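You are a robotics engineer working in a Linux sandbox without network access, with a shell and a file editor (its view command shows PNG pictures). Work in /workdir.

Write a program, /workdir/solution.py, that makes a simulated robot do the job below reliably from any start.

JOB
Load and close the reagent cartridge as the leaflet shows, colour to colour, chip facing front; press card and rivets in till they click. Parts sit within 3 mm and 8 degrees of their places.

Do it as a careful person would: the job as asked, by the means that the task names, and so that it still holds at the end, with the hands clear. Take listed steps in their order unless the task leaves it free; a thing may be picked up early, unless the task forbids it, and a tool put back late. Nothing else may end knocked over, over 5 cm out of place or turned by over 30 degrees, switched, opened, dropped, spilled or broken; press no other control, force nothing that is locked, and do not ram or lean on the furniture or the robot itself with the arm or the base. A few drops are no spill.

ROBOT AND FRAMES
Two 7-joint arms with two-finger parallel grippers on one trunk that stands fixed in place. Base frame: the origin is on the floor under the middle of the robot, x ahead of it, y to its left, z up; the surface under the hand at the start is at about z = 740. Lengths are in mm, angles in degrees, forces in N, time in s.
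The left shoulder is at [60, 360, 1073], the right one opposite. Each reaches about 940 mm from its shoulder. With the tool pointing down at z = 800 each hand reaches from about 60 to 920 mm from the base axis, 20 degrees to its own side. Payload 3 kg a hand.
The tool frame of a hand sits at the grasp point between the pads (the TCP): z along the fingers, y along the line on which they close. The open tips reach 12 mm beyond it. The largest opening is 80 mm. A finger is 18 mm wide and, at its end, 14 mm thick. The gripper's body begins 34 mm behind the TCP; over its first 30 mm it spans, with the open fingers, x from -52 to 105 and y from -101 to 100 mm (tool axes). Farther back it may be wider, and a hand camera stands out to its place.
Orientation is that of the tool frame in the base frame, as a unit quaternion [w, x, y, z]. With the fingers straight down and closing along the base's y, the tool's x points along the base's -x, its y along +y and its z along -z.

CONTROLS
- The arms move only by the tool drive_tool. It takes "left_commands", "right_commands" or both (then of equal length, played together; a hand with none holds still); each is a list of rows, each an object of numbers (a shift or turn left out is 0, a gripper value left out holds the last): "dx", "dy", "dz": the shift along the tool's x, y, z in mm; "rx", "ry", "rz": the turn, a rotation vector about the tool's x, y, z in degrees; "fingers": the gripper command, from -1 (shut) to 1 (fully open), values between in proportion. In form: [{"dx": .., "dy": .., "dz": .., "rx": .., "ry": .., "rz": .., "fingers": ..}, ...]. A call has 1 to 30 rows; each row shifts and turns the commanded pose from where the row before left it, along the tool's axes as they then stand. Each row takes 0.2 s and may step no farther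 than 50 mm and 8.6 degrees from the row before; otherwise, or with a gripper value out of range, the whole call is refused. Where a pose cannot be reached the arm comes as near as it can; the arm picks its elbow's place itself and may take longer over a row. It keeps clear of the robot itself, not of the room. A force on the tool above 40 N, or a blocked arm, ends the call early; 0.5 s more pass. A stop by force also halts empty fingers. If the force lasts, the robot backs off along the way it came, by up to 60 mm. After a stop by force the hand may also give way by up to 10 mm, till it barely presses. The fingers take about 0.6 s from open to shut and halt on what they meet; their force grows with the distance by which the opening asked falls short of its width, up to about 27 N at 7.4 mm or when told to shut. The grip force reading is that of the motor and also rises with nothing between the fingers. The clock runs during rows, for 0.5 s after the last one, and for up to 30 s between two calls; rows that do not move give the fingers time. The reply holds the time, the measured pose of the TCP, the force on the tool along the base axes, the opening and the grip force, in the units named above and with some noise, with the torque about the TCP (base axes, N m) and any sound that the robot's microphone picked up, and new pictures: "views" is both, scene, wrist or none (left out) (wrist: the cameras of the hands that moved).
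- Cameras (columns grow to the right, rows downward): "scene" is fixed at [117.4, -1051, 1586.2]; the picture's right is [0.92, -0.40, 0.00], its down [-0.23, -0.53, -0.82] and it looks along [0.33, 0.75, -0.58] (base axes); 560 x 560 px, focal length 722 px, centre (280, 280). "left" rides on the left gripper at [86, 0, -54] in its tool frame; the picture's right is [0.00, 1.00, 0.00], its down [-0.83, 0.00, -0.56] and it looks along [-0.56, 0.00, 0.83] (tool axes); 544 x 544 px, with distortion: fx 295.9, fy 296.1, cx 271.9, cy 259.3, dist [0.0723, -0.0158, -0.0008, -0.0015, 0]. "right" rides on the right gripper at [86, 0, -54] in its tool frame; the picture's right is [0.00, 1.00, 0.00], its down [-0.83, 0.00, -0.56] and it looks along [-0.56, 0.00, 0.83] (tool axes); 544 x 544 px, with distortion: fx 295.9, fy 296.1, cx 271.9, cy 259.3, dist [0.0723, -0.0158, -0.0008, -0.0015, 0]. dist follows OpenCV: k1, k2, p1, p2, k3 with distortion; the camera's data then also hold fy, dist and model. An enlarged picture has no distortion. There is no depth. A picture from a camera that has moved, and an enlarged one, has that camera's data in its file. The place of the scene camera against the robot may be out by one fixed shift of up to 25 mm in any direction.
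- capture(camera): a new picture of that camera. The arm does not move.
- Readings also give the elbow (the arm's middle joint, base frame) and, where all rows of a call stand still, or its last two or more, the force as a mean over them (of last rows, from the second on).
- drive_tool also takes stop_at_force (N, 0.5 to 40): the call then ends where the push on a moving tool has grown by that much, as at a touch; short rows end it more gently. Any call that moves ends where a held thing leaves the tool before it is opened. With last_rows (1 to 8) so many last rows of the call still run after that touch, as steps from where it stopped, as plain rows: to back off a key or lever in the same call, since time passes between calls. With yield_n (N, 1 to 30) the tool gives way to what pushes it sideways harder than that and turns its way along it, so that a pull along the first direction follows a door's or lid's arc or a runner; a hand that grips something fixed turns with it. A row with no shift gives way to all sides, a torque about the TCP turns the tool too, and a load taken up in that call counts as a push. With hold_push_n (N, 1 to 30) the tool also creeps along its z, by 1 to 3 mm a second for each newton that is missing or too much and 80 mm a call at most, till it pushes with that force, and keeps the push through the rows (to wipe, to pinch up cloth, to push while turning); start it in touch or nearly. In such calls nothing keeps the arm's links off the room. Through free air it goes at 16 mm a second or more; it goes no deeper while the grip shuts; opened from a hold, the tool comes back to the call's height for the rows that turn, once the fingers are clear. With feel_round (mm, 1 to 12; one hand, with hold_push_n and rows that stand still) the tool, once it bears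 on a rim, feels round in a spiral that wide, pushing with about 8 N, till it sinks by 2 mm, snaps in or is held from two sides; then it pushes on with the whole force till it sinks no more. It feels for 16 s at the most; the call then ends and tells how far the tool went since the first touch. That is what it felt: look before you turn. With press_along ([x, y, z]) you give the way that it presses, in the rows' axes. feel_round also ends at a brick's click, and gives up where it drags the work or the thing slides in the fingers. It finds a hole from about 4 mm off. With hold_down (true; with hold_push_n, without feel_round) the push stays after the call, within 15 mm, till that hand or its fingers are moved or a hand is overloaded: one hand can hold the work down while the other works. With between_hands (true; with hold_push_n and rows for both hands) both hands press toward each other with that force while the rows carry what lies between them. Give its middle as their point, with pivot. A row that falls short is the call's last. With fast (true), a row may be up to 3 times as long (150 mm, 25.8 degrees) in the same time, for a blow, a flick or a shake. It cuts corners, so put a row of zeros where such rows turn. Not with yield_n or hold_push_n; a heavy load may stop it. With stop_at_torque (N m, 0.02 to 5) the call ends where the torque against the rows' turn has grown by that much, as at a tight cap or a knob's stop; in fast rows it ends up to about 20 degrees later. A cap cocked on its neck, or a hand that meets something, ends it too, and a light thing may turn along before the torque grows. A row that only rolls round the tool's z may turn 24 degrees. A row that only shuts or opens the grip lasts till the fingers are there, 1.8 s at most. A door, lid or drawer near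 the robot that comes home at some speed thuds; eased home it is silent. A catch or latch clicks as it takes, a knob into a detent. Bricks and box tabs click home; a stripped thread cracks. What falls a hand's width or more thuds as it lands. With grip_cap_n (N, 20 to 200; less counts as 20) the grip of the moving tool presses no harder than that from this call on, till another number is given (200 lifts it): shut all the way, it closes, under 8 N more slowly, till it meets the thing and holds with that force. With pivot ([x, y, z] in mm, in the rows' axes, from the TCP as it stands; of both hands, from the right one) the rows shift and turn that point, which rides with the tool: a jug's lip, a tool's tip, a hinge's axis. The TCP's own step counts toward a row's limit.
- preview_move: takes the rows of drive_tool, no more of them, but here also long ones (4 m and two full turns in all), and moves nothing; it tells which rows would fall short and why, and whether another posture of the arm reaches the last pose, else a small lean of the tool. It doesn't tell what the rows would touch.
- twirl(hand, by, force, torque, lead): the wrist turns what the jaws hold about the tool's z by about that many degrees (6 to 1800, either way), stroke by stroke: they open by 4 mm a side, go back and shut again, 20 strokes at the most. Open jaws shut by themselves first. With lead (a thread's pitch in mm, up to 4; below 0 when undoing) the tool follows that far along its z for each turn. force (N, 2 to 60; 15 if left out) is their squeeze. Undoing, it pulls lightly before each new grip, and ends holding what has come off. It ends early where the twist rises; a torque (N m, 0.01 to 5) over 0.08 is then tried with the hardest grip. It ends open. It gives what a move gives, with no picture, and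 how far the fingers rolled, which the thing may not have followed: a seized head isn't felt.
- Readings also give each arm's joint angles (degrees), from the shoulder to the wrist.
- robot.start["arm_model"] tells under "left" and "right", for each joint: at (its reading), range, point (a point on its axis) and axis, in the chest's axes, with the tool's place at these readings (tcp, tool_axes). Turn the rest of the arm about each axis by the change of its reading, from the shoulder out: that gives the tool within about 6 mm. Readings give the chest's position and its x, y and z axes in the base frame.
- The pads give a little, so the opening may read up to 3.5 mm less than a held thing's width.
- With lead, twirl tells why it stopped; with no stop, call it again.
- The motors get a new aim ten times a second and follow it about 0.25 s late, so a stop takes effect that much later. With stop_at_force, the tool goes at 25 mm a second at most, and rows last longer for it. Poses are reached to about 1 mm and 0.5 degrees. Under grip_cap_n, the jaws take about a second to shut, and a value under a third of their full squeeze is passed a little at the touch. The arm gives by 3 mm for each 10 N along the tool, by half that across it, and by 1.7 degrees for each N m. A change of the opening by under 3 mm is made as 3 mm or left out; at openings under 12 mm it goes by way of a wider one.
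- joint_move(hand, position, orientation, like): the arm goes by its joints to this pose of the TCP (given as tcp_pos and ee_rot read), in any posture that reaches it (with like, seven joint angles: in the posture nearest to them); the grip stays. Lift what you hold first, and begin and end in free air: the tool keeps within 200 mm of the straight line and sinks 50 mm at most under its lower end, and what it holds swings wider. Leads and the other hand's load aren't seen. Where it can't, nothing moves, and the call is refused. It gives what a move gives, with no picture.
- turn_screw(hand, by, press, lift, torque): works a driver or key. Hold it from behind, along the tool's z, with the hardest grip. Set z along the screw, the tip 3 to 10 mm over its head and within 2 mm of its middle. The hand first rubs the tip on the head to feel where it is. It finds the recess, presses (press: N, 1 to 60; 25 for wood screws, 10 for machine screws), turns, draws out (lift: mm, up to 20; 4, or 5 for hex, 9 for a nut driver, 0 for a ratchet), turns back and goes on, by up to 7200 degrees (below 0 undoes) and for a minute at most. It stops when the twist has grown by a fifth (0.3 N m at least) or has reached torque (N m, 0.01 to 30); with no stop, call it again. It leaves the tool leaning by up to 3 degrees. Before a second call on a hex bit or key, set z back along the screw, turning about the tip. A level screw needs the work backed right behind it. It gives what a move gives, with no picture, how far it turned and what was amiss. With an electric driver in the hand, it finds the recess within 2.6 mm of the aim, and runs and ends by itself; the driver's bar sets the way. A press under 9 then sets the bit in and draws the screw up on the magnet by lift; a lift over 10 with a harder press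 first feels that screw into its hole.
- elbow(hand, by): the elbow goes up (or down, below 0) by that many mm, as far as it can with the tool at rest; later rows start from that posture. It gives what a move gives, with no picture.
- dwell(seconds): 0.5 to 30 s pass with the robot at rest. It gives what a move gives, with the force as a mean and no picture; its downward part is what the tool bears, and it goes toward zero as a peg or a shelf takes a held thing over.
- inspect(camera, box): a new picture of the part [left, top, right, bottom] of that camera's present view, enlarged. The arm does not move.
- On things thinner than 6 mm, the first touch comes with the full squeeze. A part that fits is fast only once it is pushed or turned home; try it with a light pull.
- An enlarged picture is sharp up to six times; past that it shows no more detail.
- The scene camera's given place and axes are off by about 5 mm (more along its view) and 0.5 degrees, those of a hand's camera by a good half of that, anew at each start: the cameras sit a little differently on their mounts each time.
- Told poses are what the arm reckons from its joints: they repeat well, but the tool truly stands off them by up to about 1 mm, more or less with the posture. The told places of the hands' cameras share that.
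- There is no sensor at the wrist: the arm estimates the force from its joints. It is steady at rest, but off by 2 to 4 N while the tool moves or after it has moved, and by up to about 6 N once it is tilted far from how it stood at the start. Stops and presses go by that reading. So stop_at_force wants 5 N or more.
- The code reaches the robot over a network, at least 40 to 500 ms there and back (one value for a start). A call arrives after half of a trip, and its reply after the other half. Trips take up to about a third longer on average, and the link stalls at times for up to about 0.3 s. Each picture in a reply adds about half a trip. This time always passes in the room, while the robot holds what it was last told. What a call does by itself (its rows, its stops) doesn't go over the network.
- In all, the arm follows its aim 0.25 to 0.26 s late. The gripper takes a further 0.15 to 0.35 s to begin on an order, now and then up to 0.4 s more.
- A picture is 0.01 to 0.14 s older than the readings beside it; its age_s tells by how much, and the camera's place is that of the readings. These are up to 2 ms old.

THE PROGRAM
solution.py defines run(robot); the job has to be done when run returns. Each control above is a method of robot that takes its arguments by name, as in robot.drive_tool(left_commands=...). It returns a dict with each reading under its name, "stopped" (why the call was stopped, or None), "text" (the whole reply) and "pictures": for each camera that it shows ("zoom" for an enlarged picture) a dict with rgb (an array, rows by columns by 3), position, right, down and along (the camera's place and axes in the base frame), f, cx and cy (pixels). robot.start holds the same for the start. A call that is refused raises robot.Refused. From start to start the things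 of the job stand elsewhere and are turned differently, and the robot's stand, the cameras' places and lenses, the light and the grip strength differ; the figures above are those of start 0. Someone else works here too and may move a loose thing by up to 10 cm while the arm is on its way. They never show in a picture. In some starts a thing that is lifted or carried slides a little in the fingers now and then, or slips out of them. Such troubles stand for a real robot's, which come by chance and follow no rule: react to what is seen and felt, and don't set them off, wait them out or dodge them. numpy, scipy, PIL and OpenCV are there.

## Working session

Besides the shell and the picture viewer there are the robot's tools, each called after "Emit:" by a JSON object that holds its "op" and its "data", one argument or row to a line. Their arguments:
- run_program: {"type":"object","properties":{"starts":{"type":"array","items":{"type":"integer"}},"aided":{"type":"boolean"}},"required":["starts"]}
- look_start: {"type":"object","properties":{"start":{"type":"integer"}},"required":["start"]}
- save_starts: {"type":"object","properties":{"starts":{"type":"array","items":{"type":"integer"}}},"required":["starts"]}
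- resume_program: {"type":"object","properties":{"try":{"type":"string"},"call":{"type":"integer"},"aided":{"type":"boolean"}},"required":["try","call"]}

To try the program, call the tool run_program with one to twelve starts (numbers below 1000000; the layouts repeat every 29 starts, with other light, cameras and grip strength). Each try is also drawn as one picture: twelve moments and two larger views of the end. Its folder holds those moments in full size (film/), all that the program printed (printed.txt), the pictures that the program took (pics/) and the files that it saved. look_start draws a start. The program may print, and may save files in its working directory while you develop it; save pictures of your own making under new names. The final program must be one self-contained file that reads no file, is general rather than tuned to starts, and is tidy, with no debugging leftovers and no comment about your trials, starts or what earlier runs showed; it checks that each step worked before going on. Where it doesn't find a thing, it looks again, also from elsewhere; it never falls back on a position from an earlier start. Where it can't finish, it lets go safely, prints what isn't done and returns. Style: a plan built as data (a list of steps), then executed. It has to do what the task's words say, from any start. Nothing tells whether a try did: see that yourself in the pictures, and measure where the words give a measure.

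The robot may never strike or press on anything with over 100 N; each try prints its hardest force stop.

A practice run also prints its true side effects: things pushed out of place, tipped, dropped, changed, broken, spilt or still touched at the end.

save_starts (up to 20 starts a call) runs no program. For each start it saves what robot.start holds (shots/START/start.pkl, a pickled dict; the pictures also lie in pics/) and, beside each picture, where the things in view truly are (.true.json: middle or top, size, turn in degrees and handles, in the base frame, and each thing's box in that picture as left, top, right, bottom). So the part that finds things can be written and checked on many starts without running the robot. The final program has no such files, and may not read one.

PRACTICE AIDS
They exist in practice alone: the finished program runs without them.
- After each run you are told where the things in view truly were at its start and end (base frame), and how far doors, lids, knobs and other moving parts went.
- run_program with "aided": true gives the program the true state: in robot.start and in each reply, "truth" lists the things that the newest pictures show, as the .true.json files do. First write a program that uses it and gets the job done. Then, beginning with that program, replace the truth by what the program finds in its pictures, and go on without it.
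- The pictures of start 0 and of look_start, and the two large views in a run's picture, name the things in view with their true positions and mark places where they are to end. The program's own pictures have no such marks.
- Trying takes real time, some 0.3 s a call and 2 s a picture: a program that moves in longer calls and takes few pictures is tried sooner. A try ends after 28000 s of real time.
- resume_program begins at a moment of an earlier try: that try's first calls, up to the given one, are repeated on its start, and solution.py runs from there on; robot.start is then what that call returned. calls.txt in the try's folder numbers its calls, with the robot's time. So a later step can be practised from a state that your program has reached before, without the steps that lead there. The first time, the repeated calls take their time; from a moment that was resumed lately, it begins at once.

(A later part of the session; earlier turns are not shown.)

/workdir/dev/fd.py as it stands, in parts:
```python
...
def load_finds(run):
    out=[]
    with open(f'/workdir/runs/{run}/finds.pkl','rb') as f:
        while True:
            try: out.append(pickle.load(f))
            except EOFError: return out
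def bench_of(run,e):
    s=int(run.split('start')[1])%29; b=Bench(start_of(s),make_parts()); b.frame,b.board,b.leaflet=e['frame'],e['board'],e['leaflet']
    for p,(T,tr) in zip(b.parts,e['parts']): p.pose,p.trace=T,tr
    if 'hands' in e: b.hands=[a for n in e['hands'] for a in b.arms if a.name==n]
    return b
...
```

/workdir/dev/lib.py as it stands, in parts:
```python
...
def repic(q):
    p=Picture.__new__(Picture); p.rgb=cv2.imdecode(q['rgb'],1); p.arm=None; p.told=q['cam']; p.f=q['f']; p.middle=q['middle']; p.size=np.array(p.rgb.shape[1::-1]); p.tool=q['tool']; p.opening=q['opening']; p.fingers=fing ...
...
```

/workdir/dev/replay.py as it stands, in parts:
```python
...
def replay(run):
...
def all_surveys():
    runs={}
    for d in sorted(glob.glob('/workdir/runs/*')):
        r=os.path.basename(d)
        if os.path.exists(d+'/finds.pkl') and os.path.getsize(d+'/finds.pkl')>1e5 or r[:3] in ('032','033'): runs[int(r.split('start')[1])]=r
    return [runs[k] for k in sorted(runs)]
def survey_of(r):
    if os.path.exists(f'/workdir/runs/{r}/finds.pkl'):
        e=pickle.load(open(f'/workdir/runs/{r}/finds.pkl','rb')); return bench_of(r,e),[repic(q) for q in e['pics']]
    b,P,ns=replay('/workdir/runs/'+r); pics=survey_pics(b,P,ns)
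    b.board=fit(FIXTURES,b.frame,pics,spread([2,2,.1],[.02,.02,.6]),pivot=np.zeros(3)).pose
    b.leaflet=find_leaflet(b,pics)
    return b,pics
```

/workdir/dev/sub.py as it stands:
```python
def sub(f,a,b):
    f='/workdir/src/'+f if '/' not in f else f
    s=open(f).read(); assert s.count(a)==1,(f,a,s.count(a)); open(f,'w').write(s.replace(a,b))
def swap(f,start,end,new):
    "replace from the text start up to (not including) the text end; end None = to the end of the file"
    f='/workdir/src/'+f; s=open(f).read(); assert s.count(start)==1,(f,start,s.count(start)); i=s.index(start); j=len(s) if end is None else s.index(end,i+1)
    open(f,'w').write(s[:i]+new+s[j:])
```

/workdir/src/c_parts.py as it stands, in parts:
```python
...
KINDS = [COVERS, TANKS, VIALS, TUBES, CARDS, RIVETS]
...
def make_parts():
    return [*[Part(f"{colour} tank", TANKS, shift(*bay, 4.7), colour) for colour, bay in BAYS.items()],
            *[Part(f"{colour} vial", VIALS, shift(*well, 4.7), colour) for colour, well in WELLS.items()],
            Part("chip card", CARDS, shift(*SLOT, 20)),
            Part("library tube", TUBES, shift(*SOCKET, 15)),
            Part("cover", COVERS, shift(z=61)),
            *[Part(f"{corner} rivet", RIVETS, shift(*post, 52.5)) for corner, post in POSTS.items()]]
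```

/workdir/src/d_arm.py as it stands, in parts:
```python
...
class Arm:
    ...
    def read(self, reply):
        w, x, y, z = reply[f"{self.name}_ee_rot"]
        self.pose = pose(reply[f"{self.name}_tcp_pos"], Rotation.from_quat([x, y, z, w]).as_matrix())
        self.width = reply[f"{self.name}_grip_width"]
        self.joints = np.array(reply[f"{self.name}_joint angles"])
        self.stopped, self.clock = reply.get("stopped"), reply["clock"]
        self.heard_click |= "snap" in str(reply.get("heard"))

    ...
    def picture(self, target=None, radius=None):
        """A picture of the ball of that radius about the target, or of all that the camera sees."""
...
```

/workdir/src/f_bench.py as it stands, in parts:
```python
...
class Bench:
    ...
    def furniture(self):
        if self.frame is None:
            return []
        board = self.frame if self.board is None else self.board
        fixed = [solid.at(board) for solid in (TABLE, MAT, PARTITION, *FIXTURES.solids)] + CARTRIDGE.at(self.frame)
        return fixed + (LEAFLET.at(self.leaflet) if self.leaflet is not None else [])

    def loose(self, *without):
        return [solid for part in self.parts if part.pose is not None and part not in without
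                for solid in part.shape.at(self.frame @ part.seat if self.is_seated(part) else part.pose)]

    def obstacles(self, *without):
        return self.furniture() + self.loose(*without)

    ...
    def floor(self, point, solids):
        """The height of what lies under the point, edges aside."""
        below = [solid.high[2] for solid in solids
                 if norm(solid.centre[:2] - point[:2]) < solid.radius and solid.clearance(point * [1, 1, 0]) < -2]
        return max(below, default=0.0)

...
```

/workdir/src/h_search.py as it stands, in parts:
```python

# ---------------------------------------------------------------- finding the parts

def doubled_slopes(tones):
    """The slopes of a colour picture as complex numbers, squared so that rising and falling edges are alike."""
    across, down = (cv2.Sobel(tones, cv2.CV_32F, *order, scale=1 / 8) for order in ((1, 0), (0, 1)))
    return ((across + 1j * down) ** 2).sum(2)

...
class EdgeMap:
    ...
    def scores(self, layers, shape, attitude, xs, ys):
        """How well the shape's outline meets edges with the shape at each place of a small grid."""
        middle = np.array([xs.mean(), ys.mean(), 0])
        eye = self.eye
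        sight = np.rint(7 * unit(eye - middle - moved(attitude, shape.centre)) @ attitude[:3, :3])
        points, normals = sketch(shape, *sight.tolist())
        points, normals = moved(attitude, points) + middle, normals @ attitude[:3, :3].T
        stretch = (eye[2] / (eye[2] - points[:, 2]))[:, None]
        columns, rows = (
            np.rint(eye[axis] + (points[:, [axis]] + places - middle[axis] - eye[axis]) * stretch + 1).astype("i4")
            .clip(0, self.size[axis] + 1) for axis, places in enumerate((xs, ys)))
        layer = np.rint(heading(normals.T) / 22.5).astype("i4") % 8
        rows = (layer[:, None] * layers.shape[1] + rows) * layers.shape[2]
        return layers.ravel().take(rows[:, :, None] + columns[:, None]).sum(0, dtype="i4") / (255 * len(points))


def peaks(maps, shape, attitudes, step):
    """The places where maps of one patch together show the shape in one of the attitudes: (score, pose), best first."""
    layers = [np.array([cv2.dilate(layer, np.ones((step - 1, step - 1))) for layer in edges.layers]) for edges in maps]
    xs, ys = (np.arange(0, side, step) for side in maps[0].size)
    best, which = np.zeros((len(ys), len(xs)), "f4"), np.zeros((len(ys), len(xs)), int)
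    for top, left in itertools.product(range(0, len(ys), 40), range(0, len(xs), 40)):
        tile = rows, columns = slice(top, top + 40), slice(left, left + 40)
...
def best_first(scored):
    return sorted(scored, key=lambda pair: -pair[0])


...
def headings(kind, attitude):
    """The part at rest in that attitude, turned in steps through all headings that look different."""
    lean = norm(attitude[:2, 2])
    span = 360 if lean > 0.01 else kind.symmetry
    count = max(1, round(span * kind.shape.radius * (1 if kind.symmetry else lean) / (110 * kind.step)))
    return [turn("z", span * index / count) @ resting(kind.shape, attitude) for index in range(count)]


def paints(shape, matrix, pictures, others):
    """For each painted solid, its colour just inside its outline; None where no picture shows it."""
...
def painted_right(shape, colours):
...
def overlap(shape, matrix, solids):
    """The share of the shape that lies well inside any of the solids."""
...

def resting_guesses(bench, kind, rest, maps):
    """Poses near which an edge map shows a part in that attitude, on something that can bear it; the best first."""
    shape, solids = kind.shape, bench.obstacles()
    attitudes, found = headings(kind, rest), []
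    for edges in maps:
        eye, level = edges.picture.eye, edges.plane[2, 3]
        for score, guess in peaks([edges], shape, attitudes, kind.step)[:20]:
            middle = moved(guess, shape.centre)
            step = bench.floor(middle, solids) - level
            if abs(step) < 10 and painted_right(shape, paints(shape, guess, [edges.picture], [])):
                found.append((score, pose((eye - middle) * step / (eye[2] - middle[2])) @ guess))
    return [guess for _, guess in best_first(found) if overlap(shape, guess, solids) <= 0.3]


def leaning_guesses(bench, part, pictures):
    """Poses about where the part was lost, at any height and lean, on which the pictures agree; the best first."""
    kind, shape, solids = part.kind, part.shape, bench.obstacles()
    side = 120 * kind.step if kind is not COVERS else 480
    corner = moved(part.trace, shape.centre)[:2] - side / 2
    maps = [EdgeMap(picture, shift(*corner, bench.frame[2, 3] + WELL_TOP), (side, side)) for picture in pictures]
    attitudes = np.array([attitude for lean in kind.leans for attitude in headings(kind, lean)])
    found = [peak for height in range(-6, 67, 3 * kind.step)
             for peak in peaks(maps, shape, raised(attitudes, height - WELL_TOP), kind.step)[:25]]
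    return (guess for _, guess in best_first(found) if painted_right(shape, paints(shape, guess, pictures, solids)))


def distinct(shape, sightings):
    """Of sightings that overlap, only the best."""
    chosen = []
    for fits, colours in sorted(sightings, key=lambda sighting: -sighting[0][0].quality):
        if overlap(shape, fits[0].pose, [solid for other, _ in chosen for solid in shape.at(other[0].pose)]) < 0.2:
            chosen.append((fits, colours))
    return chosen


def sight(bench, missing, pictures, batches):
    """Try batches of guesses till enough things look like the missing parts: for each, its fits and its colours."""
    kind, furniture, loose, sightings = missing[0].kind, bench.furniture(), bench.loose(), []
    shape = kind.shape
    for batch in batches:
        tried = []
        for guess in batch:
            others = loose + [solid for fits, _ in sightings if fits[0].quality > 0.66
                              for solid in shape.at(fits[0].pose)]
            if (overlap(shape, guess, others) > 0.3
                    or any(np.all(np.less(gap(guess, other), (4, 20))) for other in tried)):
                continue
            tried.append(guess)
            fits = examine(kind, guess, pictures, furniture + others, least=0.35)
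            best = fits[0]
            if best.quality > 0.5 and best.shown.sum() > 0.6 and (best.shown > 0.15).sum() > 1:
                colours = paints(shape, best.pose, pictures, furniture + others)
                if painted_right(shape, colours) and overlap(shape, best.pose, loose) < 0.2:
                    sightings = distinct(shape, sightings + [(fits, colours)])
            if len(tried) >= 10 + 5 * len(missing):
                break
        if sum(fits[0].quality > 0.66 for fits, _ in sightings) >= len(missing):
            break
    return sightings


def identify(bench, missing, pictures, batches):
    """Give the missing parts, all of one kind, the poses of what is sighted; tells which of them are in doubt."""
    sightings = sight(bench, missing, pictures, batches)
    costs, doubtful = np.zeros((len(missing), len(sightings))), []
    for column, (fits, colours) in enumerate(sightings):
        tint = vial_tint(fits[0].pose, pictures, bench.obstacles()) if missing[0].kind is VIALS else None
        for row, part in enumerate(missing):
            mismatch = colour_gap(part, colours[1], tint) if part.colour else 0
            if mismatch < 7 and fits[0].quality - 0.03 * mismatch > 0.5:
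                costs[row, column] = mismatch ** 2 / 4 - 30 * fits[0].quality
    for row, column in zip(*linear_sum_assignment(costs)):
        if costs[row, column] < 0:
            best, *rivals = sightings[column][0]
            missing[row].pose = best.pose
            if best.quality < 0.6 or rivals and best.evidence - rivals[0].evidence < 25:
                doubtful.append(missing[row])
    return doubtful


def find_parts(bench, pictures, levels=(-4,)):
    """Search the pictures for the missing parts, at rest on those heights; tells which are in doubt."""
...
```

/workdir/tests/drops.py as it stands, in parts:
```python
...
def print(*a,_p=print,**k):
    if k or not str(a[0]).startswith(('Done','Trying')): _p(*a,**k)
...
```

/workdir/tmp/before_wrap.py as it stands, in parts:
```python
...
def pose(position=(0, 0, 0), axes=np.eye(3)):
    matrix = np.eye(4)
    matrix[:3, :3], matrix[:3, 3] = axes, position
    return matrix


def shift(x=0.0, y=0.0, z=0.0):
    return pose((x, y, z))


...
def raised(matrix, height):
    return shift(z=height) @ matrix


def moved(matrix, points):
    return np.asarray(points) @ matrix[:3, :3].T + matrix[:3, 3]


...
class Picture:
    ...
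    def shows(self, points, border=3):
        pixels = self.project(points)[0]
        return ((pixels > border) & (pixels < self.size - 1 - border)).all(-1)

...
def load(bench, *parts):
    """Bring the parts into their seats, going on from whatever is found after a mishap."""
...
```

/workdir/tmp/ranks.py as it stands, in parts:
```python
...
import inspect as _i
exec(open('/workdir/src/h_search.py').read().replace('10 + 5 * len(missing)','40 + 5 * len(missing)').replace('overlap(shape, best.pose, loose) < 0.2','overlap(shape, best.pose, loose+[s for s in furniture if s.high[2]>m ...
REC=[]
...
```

View /workdir/tmp/s.png

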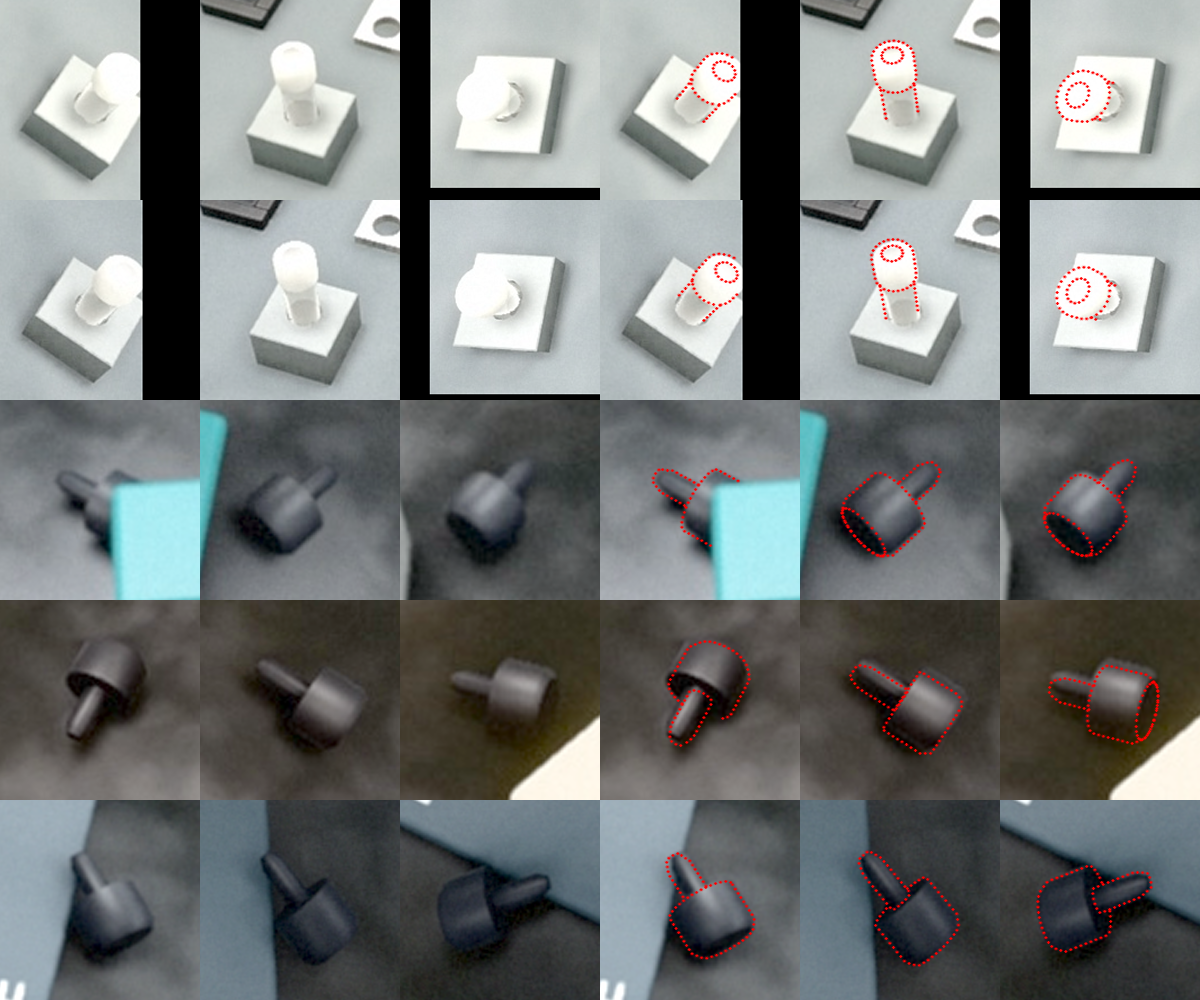

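```bash
cd /workdir && rm -rf tmp/src_032 && cp -r src tmp/src_032 && python3 - <<'EOF'
import sys; sys.path.insert(0,'dev')
from sub import *
sub('h_search.py','''(255 * len(points))

''','''(255 * len(points))

    def score_near(self, shape, matrix):
        """How well the shape's outline meets edges with the shape at about that pose."""
        local, steps = inv(self.plane) @ matrix, np.arange(-2, 3)
        x, y = local[:2, 3]
        return self.scores(self.layers, shape, shift(-x, -y) @ local, x + steps, y + steps).max()

''')
swap('h_search.py','def resting_guesses','def leaning_guesses','''def resting_peaks(bench, kind, attitudes, edges, solids):
    """The peaks of an edge map that have the part's colours and lie on something that can bear it; the best first."""
    shape, eye = kind.shape, edges.picture.eye
    for score, guess in peaks([edges], shape, attitudes, kind.step)[:20]:
        middle = moved(guess, shape.centre)
        step = bench.floor(middle, solids) - edges.plane[2, 3]
        if abs(step) < 10 and painted_right(shape, paints(shape, guess, [edges.picture], [])):
            guess = pose((eye - middle) * step / (eye[2] - middle[2])) @ guess
            if overlap(shape, guess, solids) <= 0.3:
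                yield score, guess


def resting_guesses(bench, kind, rest, maps):
    """Poses near which a part may rest in that attitude; first those that lead in a picture and show in another."""
    shape, solids, attitudes, found = kind.shape, bench.obstacles(), headings(kind, rest), []
    for edges in maps:
        peers = [other for other in maps if other is not edges and abs(other.plane[2, 3] - edges.plane[2, 3]) < 1]
        for rank, (score, guess) in enumerate(resting_peaks(bench, kind, attitudes, edges, solids)):
            middle = moved(guess, shape.centre)
            support = [other.score_near(shape, guess) for other in peers if other.picture.shows(middle)]
            found.append((score + max(support, default=0.25) - 0.03 * rank, guess))
    return [guess for _, guess in best_first(found)]


''')
sub('h_search.py','''def distinct(shape''','''def has_room(shape, matrix, loose, furniture):
    """Whether a part can be at that pose: clear of the other parts, and in no fixture without sticking out of it."""
    top = moved(matrix, shape.corners)[:, 2].max()
    return overlap(shape, matrix, loose + [solid for solid in furniture if solid.high[2] > top + 3]) < 0.2


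def distinct(shape''')
sub('h_search.py','and overlap(shape, best.pose, loose) < 0.2:','and has_room(shape, best.pose, loose, furniture):')
sub('h_search.py','10 + 5 * len(missing)','18 + 5 * len(missing)')
sub('h_search.py','if best.quality > 0.5 and best.shown','if best.quality > FAINT and best.shown')
sub('h_search.py','0.03 * mismatch > 0.5:','0.03 * mismatch > FAINT:')
sub('h_search.py','''finding the parts

''','''finding the parts

FAINT = 0.43     # the least share of its outline by which a thing counts as sighted, to be made sure of from near by


''')
EOF
cat > tmp/phantoms.py <<'EOF'
exec(open('/workdir/dev/replay.py').read())
cv2.setNumThreads(1)
D={d[0]:d for d in pickle.load(open('tmp/ranks.pkl','rb'))}
_s=sight; S=[]
def sight(b,missing,pics,batches):
    r=_s(b,missing,pics,batches); S.extend((missing[0].name.split()[-1],round(f[0].quality,2),round(f[0].evidence),tuple(b.local(moved(f[0].pose,missing[0].shape.centre)).round().astype(int).tolist())) for f,c in r); return r
def one(r):
    S.clear(); b,pics=survey_of(r)
    for p,T in zip(b.parts,D[r][2]): p.pose=T
    extra=[make_parts()[k] for k in (2,3,11,12,14)]; b.parts+=extra; t=time.time()
    find_parts(b,pics)
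    return r,round(time.time()-t),[p.name for p in extra if p.pose is not None],list(S)
from multiprocessing import Pool
R=list(D)[::4]+['029_start19','032_start1004']
for x in Pool(2).imap(one,R): print(*x,flush=True)
EOF
time OMP_NUM_THREADS=1 OPENBLAS_NUM_THREADS=1 timeout 570 python3 tmp/phantoms.py | cut -c1-420
```

```text
025_start3 44 ['library tube', 'front left rivet'] [('tank', 0.44, 13, (-249, -240, 5)), ('tube', 0.5, 23, (-192, -220, -1)), ('rivet', 0.45, 10, (-44, -32, 12))]
027_start15 46 ['library tube'] [('tank', 0.47, 29, (39, -65, 17)), ('tank', 0.44, 12, (-326, 37, 26)), ('tube', 0.5, 28, (-334, -163, 0)), ('tube', 0.45, 13, (-231, -214, 3))]
025_start22 47 ['library tube', 'front left rivet'] [('tank', 0.49, 28, (-312, -210, 26)), ('tank', 0.49, 22, (-262, -210, 25)), ('tank', 0.48, 22, (-215, -210, 23)), ('tank', 0.45, 11, (102, 48, 7)), ('tank', 0.44, 19, (81, -65, 17)), ('tube', 0.51, 30, (-334, -169, 1)), ('tube', 0.47, 17, (-173, -219, -1)), ('rivet', 0.48, 26, (-361, -151, 12))]
026_start27 46 ['library tube', 'front left rivet'] [('tank', 0.48, 22, (-312, -208, 28)), ('tube', 0.49, 25, (-333, -174, 1)), ('tube', 0.45, 17, (64, 142, 5)), ('rivet', 0.53, 24, (-328, -234, 14))]
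027_start34 47 ['library tube'] [('tank', 0.51, 22, (-311, -211, 24)), ('tank', 0.51, 27, (-261, -211, 22)), ('tank', 0.44, 17, (84, -65, 18)), ('tube', 0.51, 30, (-333, -168, 1)), ('tube', 0.46, 14, (147, 195, -1)), ('tube', 0.45, 12, (-250, -274, -4))]
028_start39 43 ['chip card', 'library tube'] [('tank', 0.49, 16, (99, 51, 2)), ('tank', 0.45, 13, (-269, -210, 21)), ('tank', 0.44, 21, (83, -65, 17)), ('tank', 0.44, 14, (-314, 48, 6)), ('tank', 0.44, 9, (-327, -188, 26)), ('tube', 0.5, 25, (-334, -168, 0)), ('tube', 0.44, 10, (-174, -220, -1)), ('card', 0.83, 58, (322, 69, -2)), ('card', 0.67, 26, (325, -207, -4)), ('card', 0.59, 19, (121, 66, -2))]
027_start45 43 ['library tube'] [('tank', 0.47, 17, (274, -211, 25)), ('tube', 0.48, 15, (-407, -275, -6))]
030_start61 45 ['library tube'] [('tank', 0.51, 29, (-287, -209, 20)), ('tank', 0.44, 9, (18, -163, 6)), ('tank', 0.44, 10, (-326, -197, 25)), ('tube', 0.51, 28, (-195, -219, -1))]
031_start77 46 ['cream tank', 'library tube'] [('tank', 0.52, 25, (-312, -211, 25)), ('tank', 0.46, 18, (-253, -210, 25)), ('tube', 0.52, 33, (-333, -164, 1))]
031_start103 42 ['library tube'] [('tank', 0.44, 18, (-314, -209, 25)), ('tank', 0.43, 10, (-293, -236, -5)), ('tube', 0.52, 34, (-335, -169, 1)), ('tube', 0.45, 12, (-406, -272, 1))]
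032_start1002 44 ['cream tank', 'library tube'] [('tank', 0.49, 23, (17, -162, 9)), ('tank', 0.44, 16, (66, -65, 17)), ('tank', 0.44, 16, (-313, -209, 26)), ('tube', 0.49, 26, (-333, -172, 0)), ('tube', 0.44, 11, (-186, -219, 0))]
033_start1006 45 ['library tube'] [('tank', 0.53, 34, (-286, -210, 23)), ('tube', 0.48, 22, (-333, -170, 0))]
033_start1010 44 ['library tube'] [('tank', 0.49, 17, (103, 50, 4)), ('tank', 0.43, 11, (-252, -240, 6)), ('tube', 0.47, 17, (-333, -171, 0))]
029_start19 47 ['library tube'] [('tank', 0.53, 27, (-272, -210, 24)), ('tank', 0.51, 40, (66, -64, 19)), ('tank', 0.48, 12, (-114, 119, 0)), ('tube', 0.45, 17, (-334, -173, 1)), ('rivet', 0.49, 42, (-372, -43, 0))]
032_start1004 43 ['library tube'] [('tank', 0.48, 11, (-312, -210, 23)), ('tank', 0.47, 24, (-313, 48, 7)), ('tank', 0.46, 15, (-268, -210, 18)), ('tube', 0.5, 27, (-333, -171, 0)), ('tube', 0.47, 16, (-198, -219, -2)), ('tube', 0.45, 11, (60, -219, -2))]
real	6m11.743s
user	11m22.946s
sys	0m3.025s
```

```bash
cd /workdir && python3 - <<'EOF'
import sys; sys.path.insert(0,'dev')
from sub import *
swap('h_search.py','def has_room','def distinct','''def has_room(bench, shape, matrix):
    """Whether a part can be at that pose: it may be inside nothing but a fixture that it sticks out of."""
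    top = moved(matrix, shape.corners)[:, 2].max()
    closed = [solid for solid in bench.furniture() if not bench.frame[2, 3] + 2 < solid.high[2] < top + 3]
    return overlap(shape, raised(matrix, 1), closed + bench.loose()) < 0.2


''')
sub('h_search.py','has_room(shape, best.pose, loose, furniture)','has_room(bench, shape, best.pose)')
sub('h_search.py','FAINT = 0.43','FAINT = 0.47')
EOF
cat > tmp/regress.py <<'EOF'
exec(open('/workdir/dev/replay.py').read())
cv2.setNumThreads(1)
which=sys.argv[1]; REJ=[]
if which=='old': exec(open('/workdir/tmp/src_032/h_search.py').read())
else:
    _h=has_room; _e=examine; LAST={}
    def examine(*a,**k): r=_e(*a,**k); LAST['q']=r[0].quality; return r
    def has_room(b,shape,M):
        ok=_h(b,shape,M)
        if not ok: REJ.append(([k.shape for k in KINDS].index(shape),round(LAST['q'],2),b.local(moved(M,shape.centre)).round().tolist()))
        return ok
out={}
for d in sorted(glob.glob('/workdir/runs/03[01]_*')):
    run=os.path.basename(d)
    for i,e in enumerate(load_finds(run)):
        if 'pics' not in e or i==0 or len(e['pics'])!=2: continue
        b=bench_of(run,e); pics=[repic(q) for q in e['pics']]; miss=[p for p in b.parts if p.pose is None]; REJ.clear(); t=time.time()
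        db=find_parts(b,pics,e['levels'])
        truth={(x[0],tuple(b.local(x[1]).round().tolist())) for T in e['truth'] for x in T[1] if any(p.name.split()[-1] in x[0] and (not p.colour or p.colour in x[0]) for p in miss)}
        out[run,e['n']]=([(p.name,None if p.pose is None else b.local(p.middle).round().tolist(),p in db) for p in miss],list(REJ),truth,time.time()-t)
    pickle.dump(out,open(f'/workdir/tmp/regress_{which}.pkl','wb')); print(which,run,len(out),flush=True)
EOF
export OMP_NUM_THREADS=1 OPENBLAS_NUM_THREADS=1; python3 -c "
exec(open('/workdir/dev/replay.py').read())
for r in all_surveys()[::8][:5]:
    b,_=survey_of(r); print([round(s.high[2]-b.frame[2,3],2) for s in b.furniture()[:2]])"; python3 tmp/regress.py old & python3 tmp/regress.py new; wait
```

```text
[np.float64(-7.11), np.float64(0.23)]
[np.float64(-7.02), np.float64(0.33)]
[np.float64(-6.94), np.float64(0.44)]
[np.float64(-7.77), np.float64(0.04)]
[np.float64(-6.29), np.float64(0.55)]
old 030_start31 10
new 030_start31 10
old 030_start40 23
new 030_start40 23
old 030_start41 46
new 030_start41 46
old 030_start48 71
new 030_start48 71
old 030_start61 107
new 030_start61 107
old 030_start66 122
new 030_start66 122
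old 031_start103 134
new 031_start103 134
old 031_start115 146
new 031_start115 146
new 031_start70 170
old 031_start70 170
old 031_start77 185
new 031_start77 185
old 031_start90 202
new 031_start90 202
old 031_start94 219
new 031_start94 219
```

```bash
cd /workdir && ls && ls src tmp dev tests && cmp solution.py tmp/solution_032.py && wc -l solution.py src/*
```

```text
dev
pics
runs
shots
solution.py
src
start0
tests
tmp
dev:
ba.py
blocked.py
build.py
calall.py
cands.py
cardfind.py
colset.py
det.py
ends.py
fd.py
fv.py
handgrid.py
lib.py
mc.py
mc2.py
mcr.py
mct.py
mcv.py
mont.py
plan.py
probe_lib.py
refit.py
replay.py
resid.py
sh.py
sheet2.py
sub.py
tr.sh
truth.py
why.py

src:
a_base.py
b_shapes.py
c_models.py
c_parts.py
d_arm.py
e_vision.py
f_bench.py
g_setup.py
h_search.py
i_watch.py
j_plan.py
k_handle.py
m_run.py

tests:
arm0.py
collect.py
drops.py
elbow.py
t1.py
t2.py
t3.py
trace.py

tmp:
a.png
a1004.py
a1004b.py
a1010.py
a1010b.py
a1010c.py
b.png
bays.py
before_wrap.py
c1010.pkl
cal0.pkl
cal1.pkl
cal11.pkl
cal14.pkl
cal16.pkl
cal18.pkl
cal2.pkl
cal20.pkl
cal23.pkl
cal28.pkl
cal4.pkl
cal5.pkl
cal8.pkl
cand0.pkl
cand1.pkl
cand11.pkl
cand14.pkl
cand16.pkl
cand18.pkl
cand2.pkl
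cand20.pkl
cand23.pkl
cand28.pkl
cand4.pkl
cand5.pkl
cand8.pkl
col.pkl
cq.py
det.log
drift.py
e.py
ends_a.png
ends_b.png
fix_meas.py
k.py
m0.png
m1.png
m2.png
mc.log
mc.pkl
o1.py
o2.py
o3.py
o4.py
o5.py
o6.py
p.py
pads.pkl
par.pkl
par2.pkl
parts0.pkl
parts1.pkl
parts11.pkl
parts14.pkl
parts16.pkl
parts18.pkl
parts2.pkl
parts20.pkl
parts23.pkl
parts28.pkl
parts4.pkl
parts5.pkl
parts8.pkl
phantoms.py
pt.py
pv.png
q.py
q2.py
r.py
ranks.pkl
ranks.py
ranks2.py
ranks3.py
rc_032_start1000.pkl
rc_032_start1001.pkl
rc_032_start1002.pkl
rc_032_start1003.pkl
rc_032_start1004.pkl
rc_032_start1005.pkl
rc_033_start1006.pkl
rc_033_start1007.pkl
rc_033_start1008.pkl
rc_033_start1009.pkl
rc_033_start1010.pkl
rc_033_start1011.pkl
regress.py
regress_new.pkl
regress_old.pkl
s.png
s2.png
sol016.py
solution_023.py
solution_027.py
solution_032.py
src_028
src_029
src_030
src_031
src_032
src_mc
t.py
true.pkl
v.py
  2254 solution.py
    80 src/a_base.py
   187 src/b_shapes.py
    87 src/c_models.py
   152 src/c_parts.py
   221 src/d_arm.py
   187 src/e_vision.py
   194 src/f_bench.py
   143 src/g_setup.py
   302 src/h_search.py
   113 src/i_watch.py
   299 src/j_plan.py
   215 src/k_handle.py
   100 src/m_run.py
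  4534 total
```

```bash
cd /workdir && cat src/h_search.py
```

```text
# ---------------------------------------------------------------- finding the parts

FAINT = 0.47     # the least share of its outline by which a thing counts as sighted, to be made sure of from near by


def doubled_slopes(tones):
    """The slopes of a colour picture as complex numbers, squared so that rising and falling edges are alike."""
    across, down = (cv2.Sobel(tones, cv2.CV_32F, *order, scale=1 / 8) for order in ((1, 0), (0, 1)))
    return ((across + 1j * down) ** 2).sum(2)


@cache
def sketch(shape, *sight):
    """A sparse outline of the shape as it looks from about that direction."""
    return shape.outline(np.eye(4), shape.centre + 260 * unit(np.array(sight)), 1.8 * shape.spacing)[:2]


def footprint(picture, height):
    """The corner and the size of the level patch at that height which the picture covers."""
    rays = np.c_[(np.array([[0, 0], [0, 1], [1, 0], [1, 1]]) * picture.size - picture.middle) / picture.f, np.ones(4)]
    rays = rays @ picture.camera[:3, :3].T
    rays[:, 2] = np.minimum(rays[:, 2], -0.55 * norm(rays, axis=1))
    level = turn("z", heading(picture.camera[:3, 0]))
    corners = moved(inv(level), picture.eye + rays * (height - picture.eye[2]) / rays[:, 2:])
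    return level @ pose(corners.min(0)), np.ptp(corners, axis=0)[:2].astype(int)


class EdgeMap:
    """A picture laid on a level patch, in cells of a millimetre: how clear an edge is in each of eight directions."""

    def __init__(self, picture, plane, size):
        self.picture, self.plane, self.size = picture, plane, size
        self.eye = moved(inv(plane), picture.eye)
        x, y = (np.arange(2 * side) / 2 - 0.25 for side in self.size)
        points = moved(self.plane, np.stack(np.meshgrid(x, y, [0.0]), -1)[:, :, 0])
        tones = sample(picture.tones, picture.project(points)[0])
        fine, soft = (doubled_slopes(cv2.GaussianBlur(tones, (0, 0), blur)) for blur in (0.6, 2.5))
        sharp = np.maximum(abs(fine) ** 0.5 - abs(soft) ** 0.5, 0)
        strength = sharp ** 2 / (sharp ** 2 + (0.6 + picture.grain) ** 2)
        self.shown = picture.shows(points)[::2, ::2]
        layers = []
        for direction in np.arange(8) * np.pi / 4:
            layer = (strength * ((1 + np.cos(np.angle(fine) - direction)) / 2) ** 6).astype("f4")
            layer = cv2.blur(cv2.dilate(layer, np.ones((5, 5))), (3, 3))[::2, ::2]
            layers.append(np.pad(np.where(self.shown, layer, 0.25), 1, constant_values=0.25))
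        self.layers = (255 * np.array(layers)).astype("u1")

    def scores(self, layers, shape, attitude, xs, ys):
        """How well the shape's outline meets edges with the shape at each place of a small grid."""
        middle = np.array([xs.mean(), ys.mean(), 0])
        eye = self.eye
        sight = np.rint(7 * unit(eye - middle - moved(attitude, shape.centre)) @ attitude[:3, :3])
        points, normals = sketch(shape, *sight.tolist())
        points, normals = moved(attitude, points) + middle, normals @ attitude[:3, :3].T
        stretch = (eye[2] / (eye[2] - points[:, 2]))[:, None]
        columns, rows = (
            np.rint(eye[axis] + (points[:, [axis]] + places - middle[axis] - eye[axis]) * stretch + 1).astype("i4")
            .clip(0, self.size[axis] + 1) for axis, places in enumerate((xs, ys)))
        layer = np.rint(heading(normals.T) / 22.5).astype("i4") % 8
        rows = (layer[:, None] * layers.shape[1] + rows) * layers.shape[2]
        return layers.ravel().take(rows[:, :, None] + columns[:, None]).sum(0, dtype="i4") / (255 * len(points))

    def score_near(self, shape, matrix):
        """How well the shape's outline meets edges with the shape at about that pose."""
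        local, steps = inv(self.plane) @ matrix, np.arange(-2, 3)
        x, y = local[:2, 3]
        return self.scores(self.layers, shape, shift(-x, -y) @ local, x + steps, y + steps).max()


def peaks(maps, shape, attitudes, step):
    """The places where maps of one patch together show the shape in one of the attitudes: (score, pose), best first."""
    layers = [np.array([cv2.dilate(layer, np.ones((step - 1, step - 1))) for layer in edges.layers]) for edges in maps]
    xs, ys = (np.arange(0, side, step) for side in maps[0].size)
    best, which = np.zeros((len(ys), len(xs)), "f4"), np.zeros((len(ys), len(xs)), int)
    for top, left in itertools.product(range(0, len(ys), 40), range(0, len(xs), 40)):
        tile = rows, columns = slice(top, top + 40), slice(left, left + 40)
        if any(edges.shown[::step, ::step][tile].any() for edges in maps):
            scores = sum(np.array([edges.scores(own, shape, attitude, xs[columns], ys[rows])
                                   for attitude in attitudes], "f4")
                         for edges, own in zip(maps, layers)) / len(maps)
            best[tile], which[tile] = scores.max(0), scores.argmax(0)
    places = np.argwhere((best >= cv2.dilate(best, np.ones((7, 7)))) & (best > 0.36))
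    return best_first((float(best[row, column]),
                       maps[0].plane @ shift(xs[column], ys[row]) @ attitudes[which[row, column]])
                      for row, column in places)


def best_first(scored):
    return sorted(scored, key=lambda pair: -pair[0])


def resting(shape, attitude):
    """The pose of the shape in that attitude, on the plane z = 0 and with its middle over the origin."""
    middle = moved(attitude, shape.centre)
    return shift(-middle[0], -middle[1], -moved(attitude, shape.corners)[:, 2].min()) @ attitude


def headings(kind, attitude):
    """The part at rest in that attitude, turned in steps through all headings that look different."""
    lean = norm(attitude[:2, 2])
    span = 360 if lean > 0.01 else kind.symmetry
    count = max(1, round(span * kind.shape.radius * (1 if kind.symmetry else lean) / (110 * kind.step)))
    return [turn("z", span * index / count) @ resting(kind.shape, attitude) for index in range(count)]


def paints(shape, matrix, pictures, others):
    """For each painted solid, its colour just inside its outline; None where no picture shows it."""
    seen = [[] for _ in shape.solids]
    for picture in pictures:
        points, normals, owners = picture.outline(shape, matrix, others)
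        for index, colours in enumerate(seen):
            inner = (points - 1.8 * normals)[owners == index]
            if len(inner) > 3:
                colours.extend(sample(picture.rgb, picture.project(inner)[0][None])[0])
    return [np.median(colours, axis=0) if colours else None for colours in seen]


def painted_right(shape, colours):
    tests = {"light": lambda colour: colour.mean() > 55 and norm(chroma(colour)) < 0.65,
             "dark": lambda colour: colour.mean() < 105 and np.ptp(colour) < 28,
             "green": lambda colour: 10 < colour[1] - colour[0] < 4 * (colour[1] - colour[2] - 2),
             "vivid": lambda colour: norm(chroma(colour)) > 0.6}
    return all(tests[solid.paint](colour) for solid, colour in zip(shape.solids, colours)
               if solid.paint in tests and colour is not None)


def vial_tint(matrix, pictures, others):
    """The cap's colour as a share of that of the white body beside it, which has the same light; None if unseen."""
    sides, shares = circle(24), []
    cap, body = moved(matrix, 9 * sides + 48 * UP), moved(matrix, 8 * sides + 35 * UP)
    for picture in pictures:
        seen = (sides @ matrix[:3, :3].T * unit(picture.eye - cap)).sum(1) > 0.3
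        seen &= picture.sees(cap, others) & picture.sees(body, others)
        above, below = (sample(picture.rgb, picture.project(points)[0][None])[0] + 15.0 for points in (cap, body))
        shares.extend((above / below)[seen])
    return np.median(shares, axis=0) if len(shares) > 3 else None


def chip_evidence(matrix, pictures, others):
    """What speaks for the card's being this way round: it is less green where its chip and its pads should show."""
    marked, plain, total = moved(matrix, CHIP_AND_PADS), moved(matrix, [(-10, -2, 27), (10, -2, 27)]), 0.0
    for picture in pictures:
        seen = picture.sees(marked, others) & (unit(marked - picture.eye) @ matrix[:3, 1] > 0.25)
        there, beside = (sample(picture.greens, picture.project(points)[0][None])[0] for points in (marked, plain))
        total += 2 * np.clip(2.5 - 4 * there / max(beside.max(), 4), -1, 1)[seen].sum()
    return total


def colour_gap(part, colour, tint):
    """How unlike a cap is to that of the part, in units of what light and camera do to it. The tint tells more."""
    if colour is None:
        return np.inf
    a, b = (np.log(np.add(rgb, 15)) for rgb in (colour, CAP_COLOURS[part.colour]))
    plain = norm([(a[0] - a[1] - b[0] + b[1]) / 0.1, (a[2] - a[1] - b[2] + b[1]) / 0.2, (a.max() - b.max()) / 0.25])
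    return plain if tint is None else min(plain + 2.5, norm(tint - CAP_TINTS[part.colour]) / 0.05)


def overlap(shape, matrix, solids):
    """The share of the shape that lies well inside any of the solids."""
    core = (shape.skin[::3] - shape.centre) * np.clip(1 - 4 / np.ptp(shape.corners, axis=0), 0, 0.7)
    points = moved(matrix, shape.centre + core)
    inside = np.zeros(len(points), bool)
    for solid in solids:
        if norm(solid.centre - points[0]) < solid.radius + 2 * shape.radius:
            normals, offsets = solid.faces
            inside |= (points @ normals.T - offsets).max(1) < 0
    return inside.mean()


def examine(kind, guess, pictures, others, least=0.0):
    """Fit a part near the guess in those pictures that show it; of its look-alike attitudes, the best comes first."""
    shape = kind.shape
    pictures = [picture for picture in pictures if picture.shows(moved(guess, shape.centre), -shape.radius)]
    first = fit(shape, guess, pictures, spread([5, 5, 4], [4, 4, 8]), others, (3 + kind.step, 3, 1.5, 0.8), slack=0.6)
    if first.quality < least:
        return [first]
    middle = pose(shape.centre)
    fits = [fit(shape, first.pose @ middle @ change @ inv(middle), pictures, spread([3] * 3, [4] * 3), others,
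                (3, 1.5, 0.8), slack=0.6) for change in kind.lookalikes]
    if kind is CARDS:
        for result in fits:
            result.evidence += chip_evidence(result.pose, pictures, others)
    return sorted(fits, key=lambda result: -result.evidence)


def holed_guesses(bench, missing):
    """The poses in which the parts may stand in a rack, or part way in their seats."""
    return ([bench.board @ holder for holder in missing[0].kind.holders]
            + [raised(bench.frame @ part.seat, height)
               for part in missing if part.trace is not None for height in (0, 6, 14, 28)])


def resting_peaks(bench, kind, attitudes, edges, solids):
    """The peaks of an edge map that have the part's colours and lie on something that can bear it; the best first."""
    shape, eye = kind.shape, edges.picture.eye
    for score, guess in peaks([edges], shape, attitudes, kind.step)[:20]:
        middle = moved(guess, shape.centre)
        step = bench.floor(middle, solids) - edges.plane[2, 3]
        if abs(step) < 10 and painted_right(shape, paints(shape, guess, [edges.picture], [])):
            guess = pose((eye - middle) * step / (eye[2] - middle[2])) @ guess
            if overlap(shape, guess, solids) <= 0.3:
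                yield score, guess


def resting_guesses(bench, kind, rest, maps):
    """Poses near which a part may rest in that attitude; first those that lead in a picture and show in another."""
    shape, solids, attitudes, found = kind.shape, bench.obstacles(), headings(kind, rest), []
    for edges in maps:
        peers = [other for other in maps if other is not edges and abs(other.plane[2, 3] - edges.plane[2, 3]) < 1]
        for rank, (score, guess) in enumerate(resting_peaks(bench, kind, attitudes, edges, solids)):
            middle = moved(guess, shape.centre)
            support = [other.score_near(shape, guess) for other in peers if other.picture.shows(middle)]
            found.append((score + max(support, default=0.25) - 0.03 * rank, guess))
    return [guess for _, guess in best_first(found)]


def leaning_guesses(bench, part, pictures):
    """Poses about where the part was lost, at any height and lean, on which the pictures agree; the best first."""
    kind, shape, solids = part.kind, part.shape, bench.obstacles()
    side = 120 * kind.step if kind is not COVERS else 480
    corner = moved(part.trace, shape.centre)[:2] - side / 2
    maps = [EdgeMap(picture, shift(*corner, bench.frame[2, 3] + WELL_TOP), (side, side)) for picture in pictures]
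    attitudes = np.array([attitude for lean in kind.leans for attitude in headings(kind, lean)])
    found = [peak for height in range(-6, 67, 3 * kind.step)
             for peak in peaks(maps, shape, raised(attitudes, height - WELL_TOP), kind.step)[:25]]
    return (guess for _, guess in best_first(found) if painted_right(shape, paints(shape, guess, pictures, solids)))


def has_room(bench, shape, matrix):
    """Whether a part can be at that pose: it may be inside nothing but a fixture that it sticks out of."""
    top = moved(matrix, shape.corners)[:, 2].max()
    closed = [solid for solid in bench.furniture() if not bench.frame[2, 3] + 2 < solid.high[2] < top + 3]
    return overlap(shape, raised(matrix, 1), closed + bench.loose()) < 0.2


def distinct(shape, sightings):
    """Of sightings that overlap, only the best."""
    chosen = []
    for fits, colours in sorted(sightings, key=lambda sighting: -sighting[0][0].quality):
        if overlap(shape, fits[0].pose, [solid for other, _ in chosen for solid in shape.at(other[0].pose)]) < 0.2:
            chosen.append((fits, colours))
    return chosen


def sight(bench, missing, pictures, batches):
    """Try batches of guesses till enough things look like the missing parts: for each, its fits and its colours."""
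    kind, furniture, loose, sightings = missing[0].kind, bench.furniture(), bench.loose(), []
    shape = kind.shape
    for batch in batches:
        tried = []
        for guess in batch:
            others = loose + [solid for fits, _ in sightings if fits[0].quality > 0.66
                              for solid in shape.at(fits[0].pose)]
            if (overlap(shape, guess, others) > 0.3
                    or any(np.all(np.less(gap(guess, other), (4, 20))) for other in tried)):
                continue
            tried.append(guess)
            fits = examine(kind, guess, pictures, furniture + others, least=0.35)
            best = fits[0]
            if best.quality > FAINT and best.shown.sum() > 0.6 and (best.shown > 0.15).sum() > 1:
                colours = paints(shape, best.pose, pictures, furniture + others)
                if painted_right(shape, colours) and has_room(bench, shape, best.pose):
                    sightings = distinct(shape, sightings + [(fits, colours)])
            if len(tried) >= 18 + 5 * len(missing):
                break
        if sum(fits[0].quality > 0.66 for fits, _ in sightings) >= len(missing):
            break
    return sightings


def identify(bench, missing, pictures, batches):
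    """Give the missing parts, all of one kind, the poses of what is sighted; tells which of them are in doubt."""
    sightings = sight(bench, missing, pictures, batches)
    costs, doubtful = np.zeros((len(missing), len(sightings))), []
    for column, (fits, colours) in enumerate(sightings):
        tint = vial_tint(fits[0].pose, pictures, bench.obstacles()) if missing[0].kind is VIALS else None
        for row, part in enumerate(missing):
            mismatch = colour_gap(part, colours[1], tint) if part.colour else 0
            if mismatch < 7 and fits[0].quality - 0.03 * mismatch > FAINT:
                costs[row, column] = mismatch ** 2 / 4 - 30 * fits[0].quality
    for row, column in zip(*linear_sum_assignment(costs)):
        if costs[row, column] < 0:
            best, *rivals = sightings[column][0]
            missing[row].pose = best.pose
            if best.quality < 0.6 or rivals and best.evidence - rivals[0].evidence < 25:
                doubtful.append(missing[row])
    return doubtful


def find_parts(bench, pictures, levels=(-4,)):
    """Search the pictures for the missing parts, at rest on those heights; tells which are in doubt."""
    maps = [EdgeMap(picture, *footprint(picture, bench.frame[2, 3] + level))
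            for picture in pictures for level in levels]
    doubtful = []
    for kind in KINDS:
        missing = [part for part in bench.parts if part.kind is kind and part.pose is None]
        if missing:
            batches = (resting_guesses(bench, kind, rest, maps) for rest in kind.rests)
            doubtful += identify(bench, missing, pictures, itertools.chain([holed_guesses(bench, missing)], batches))
    return doubtful
```

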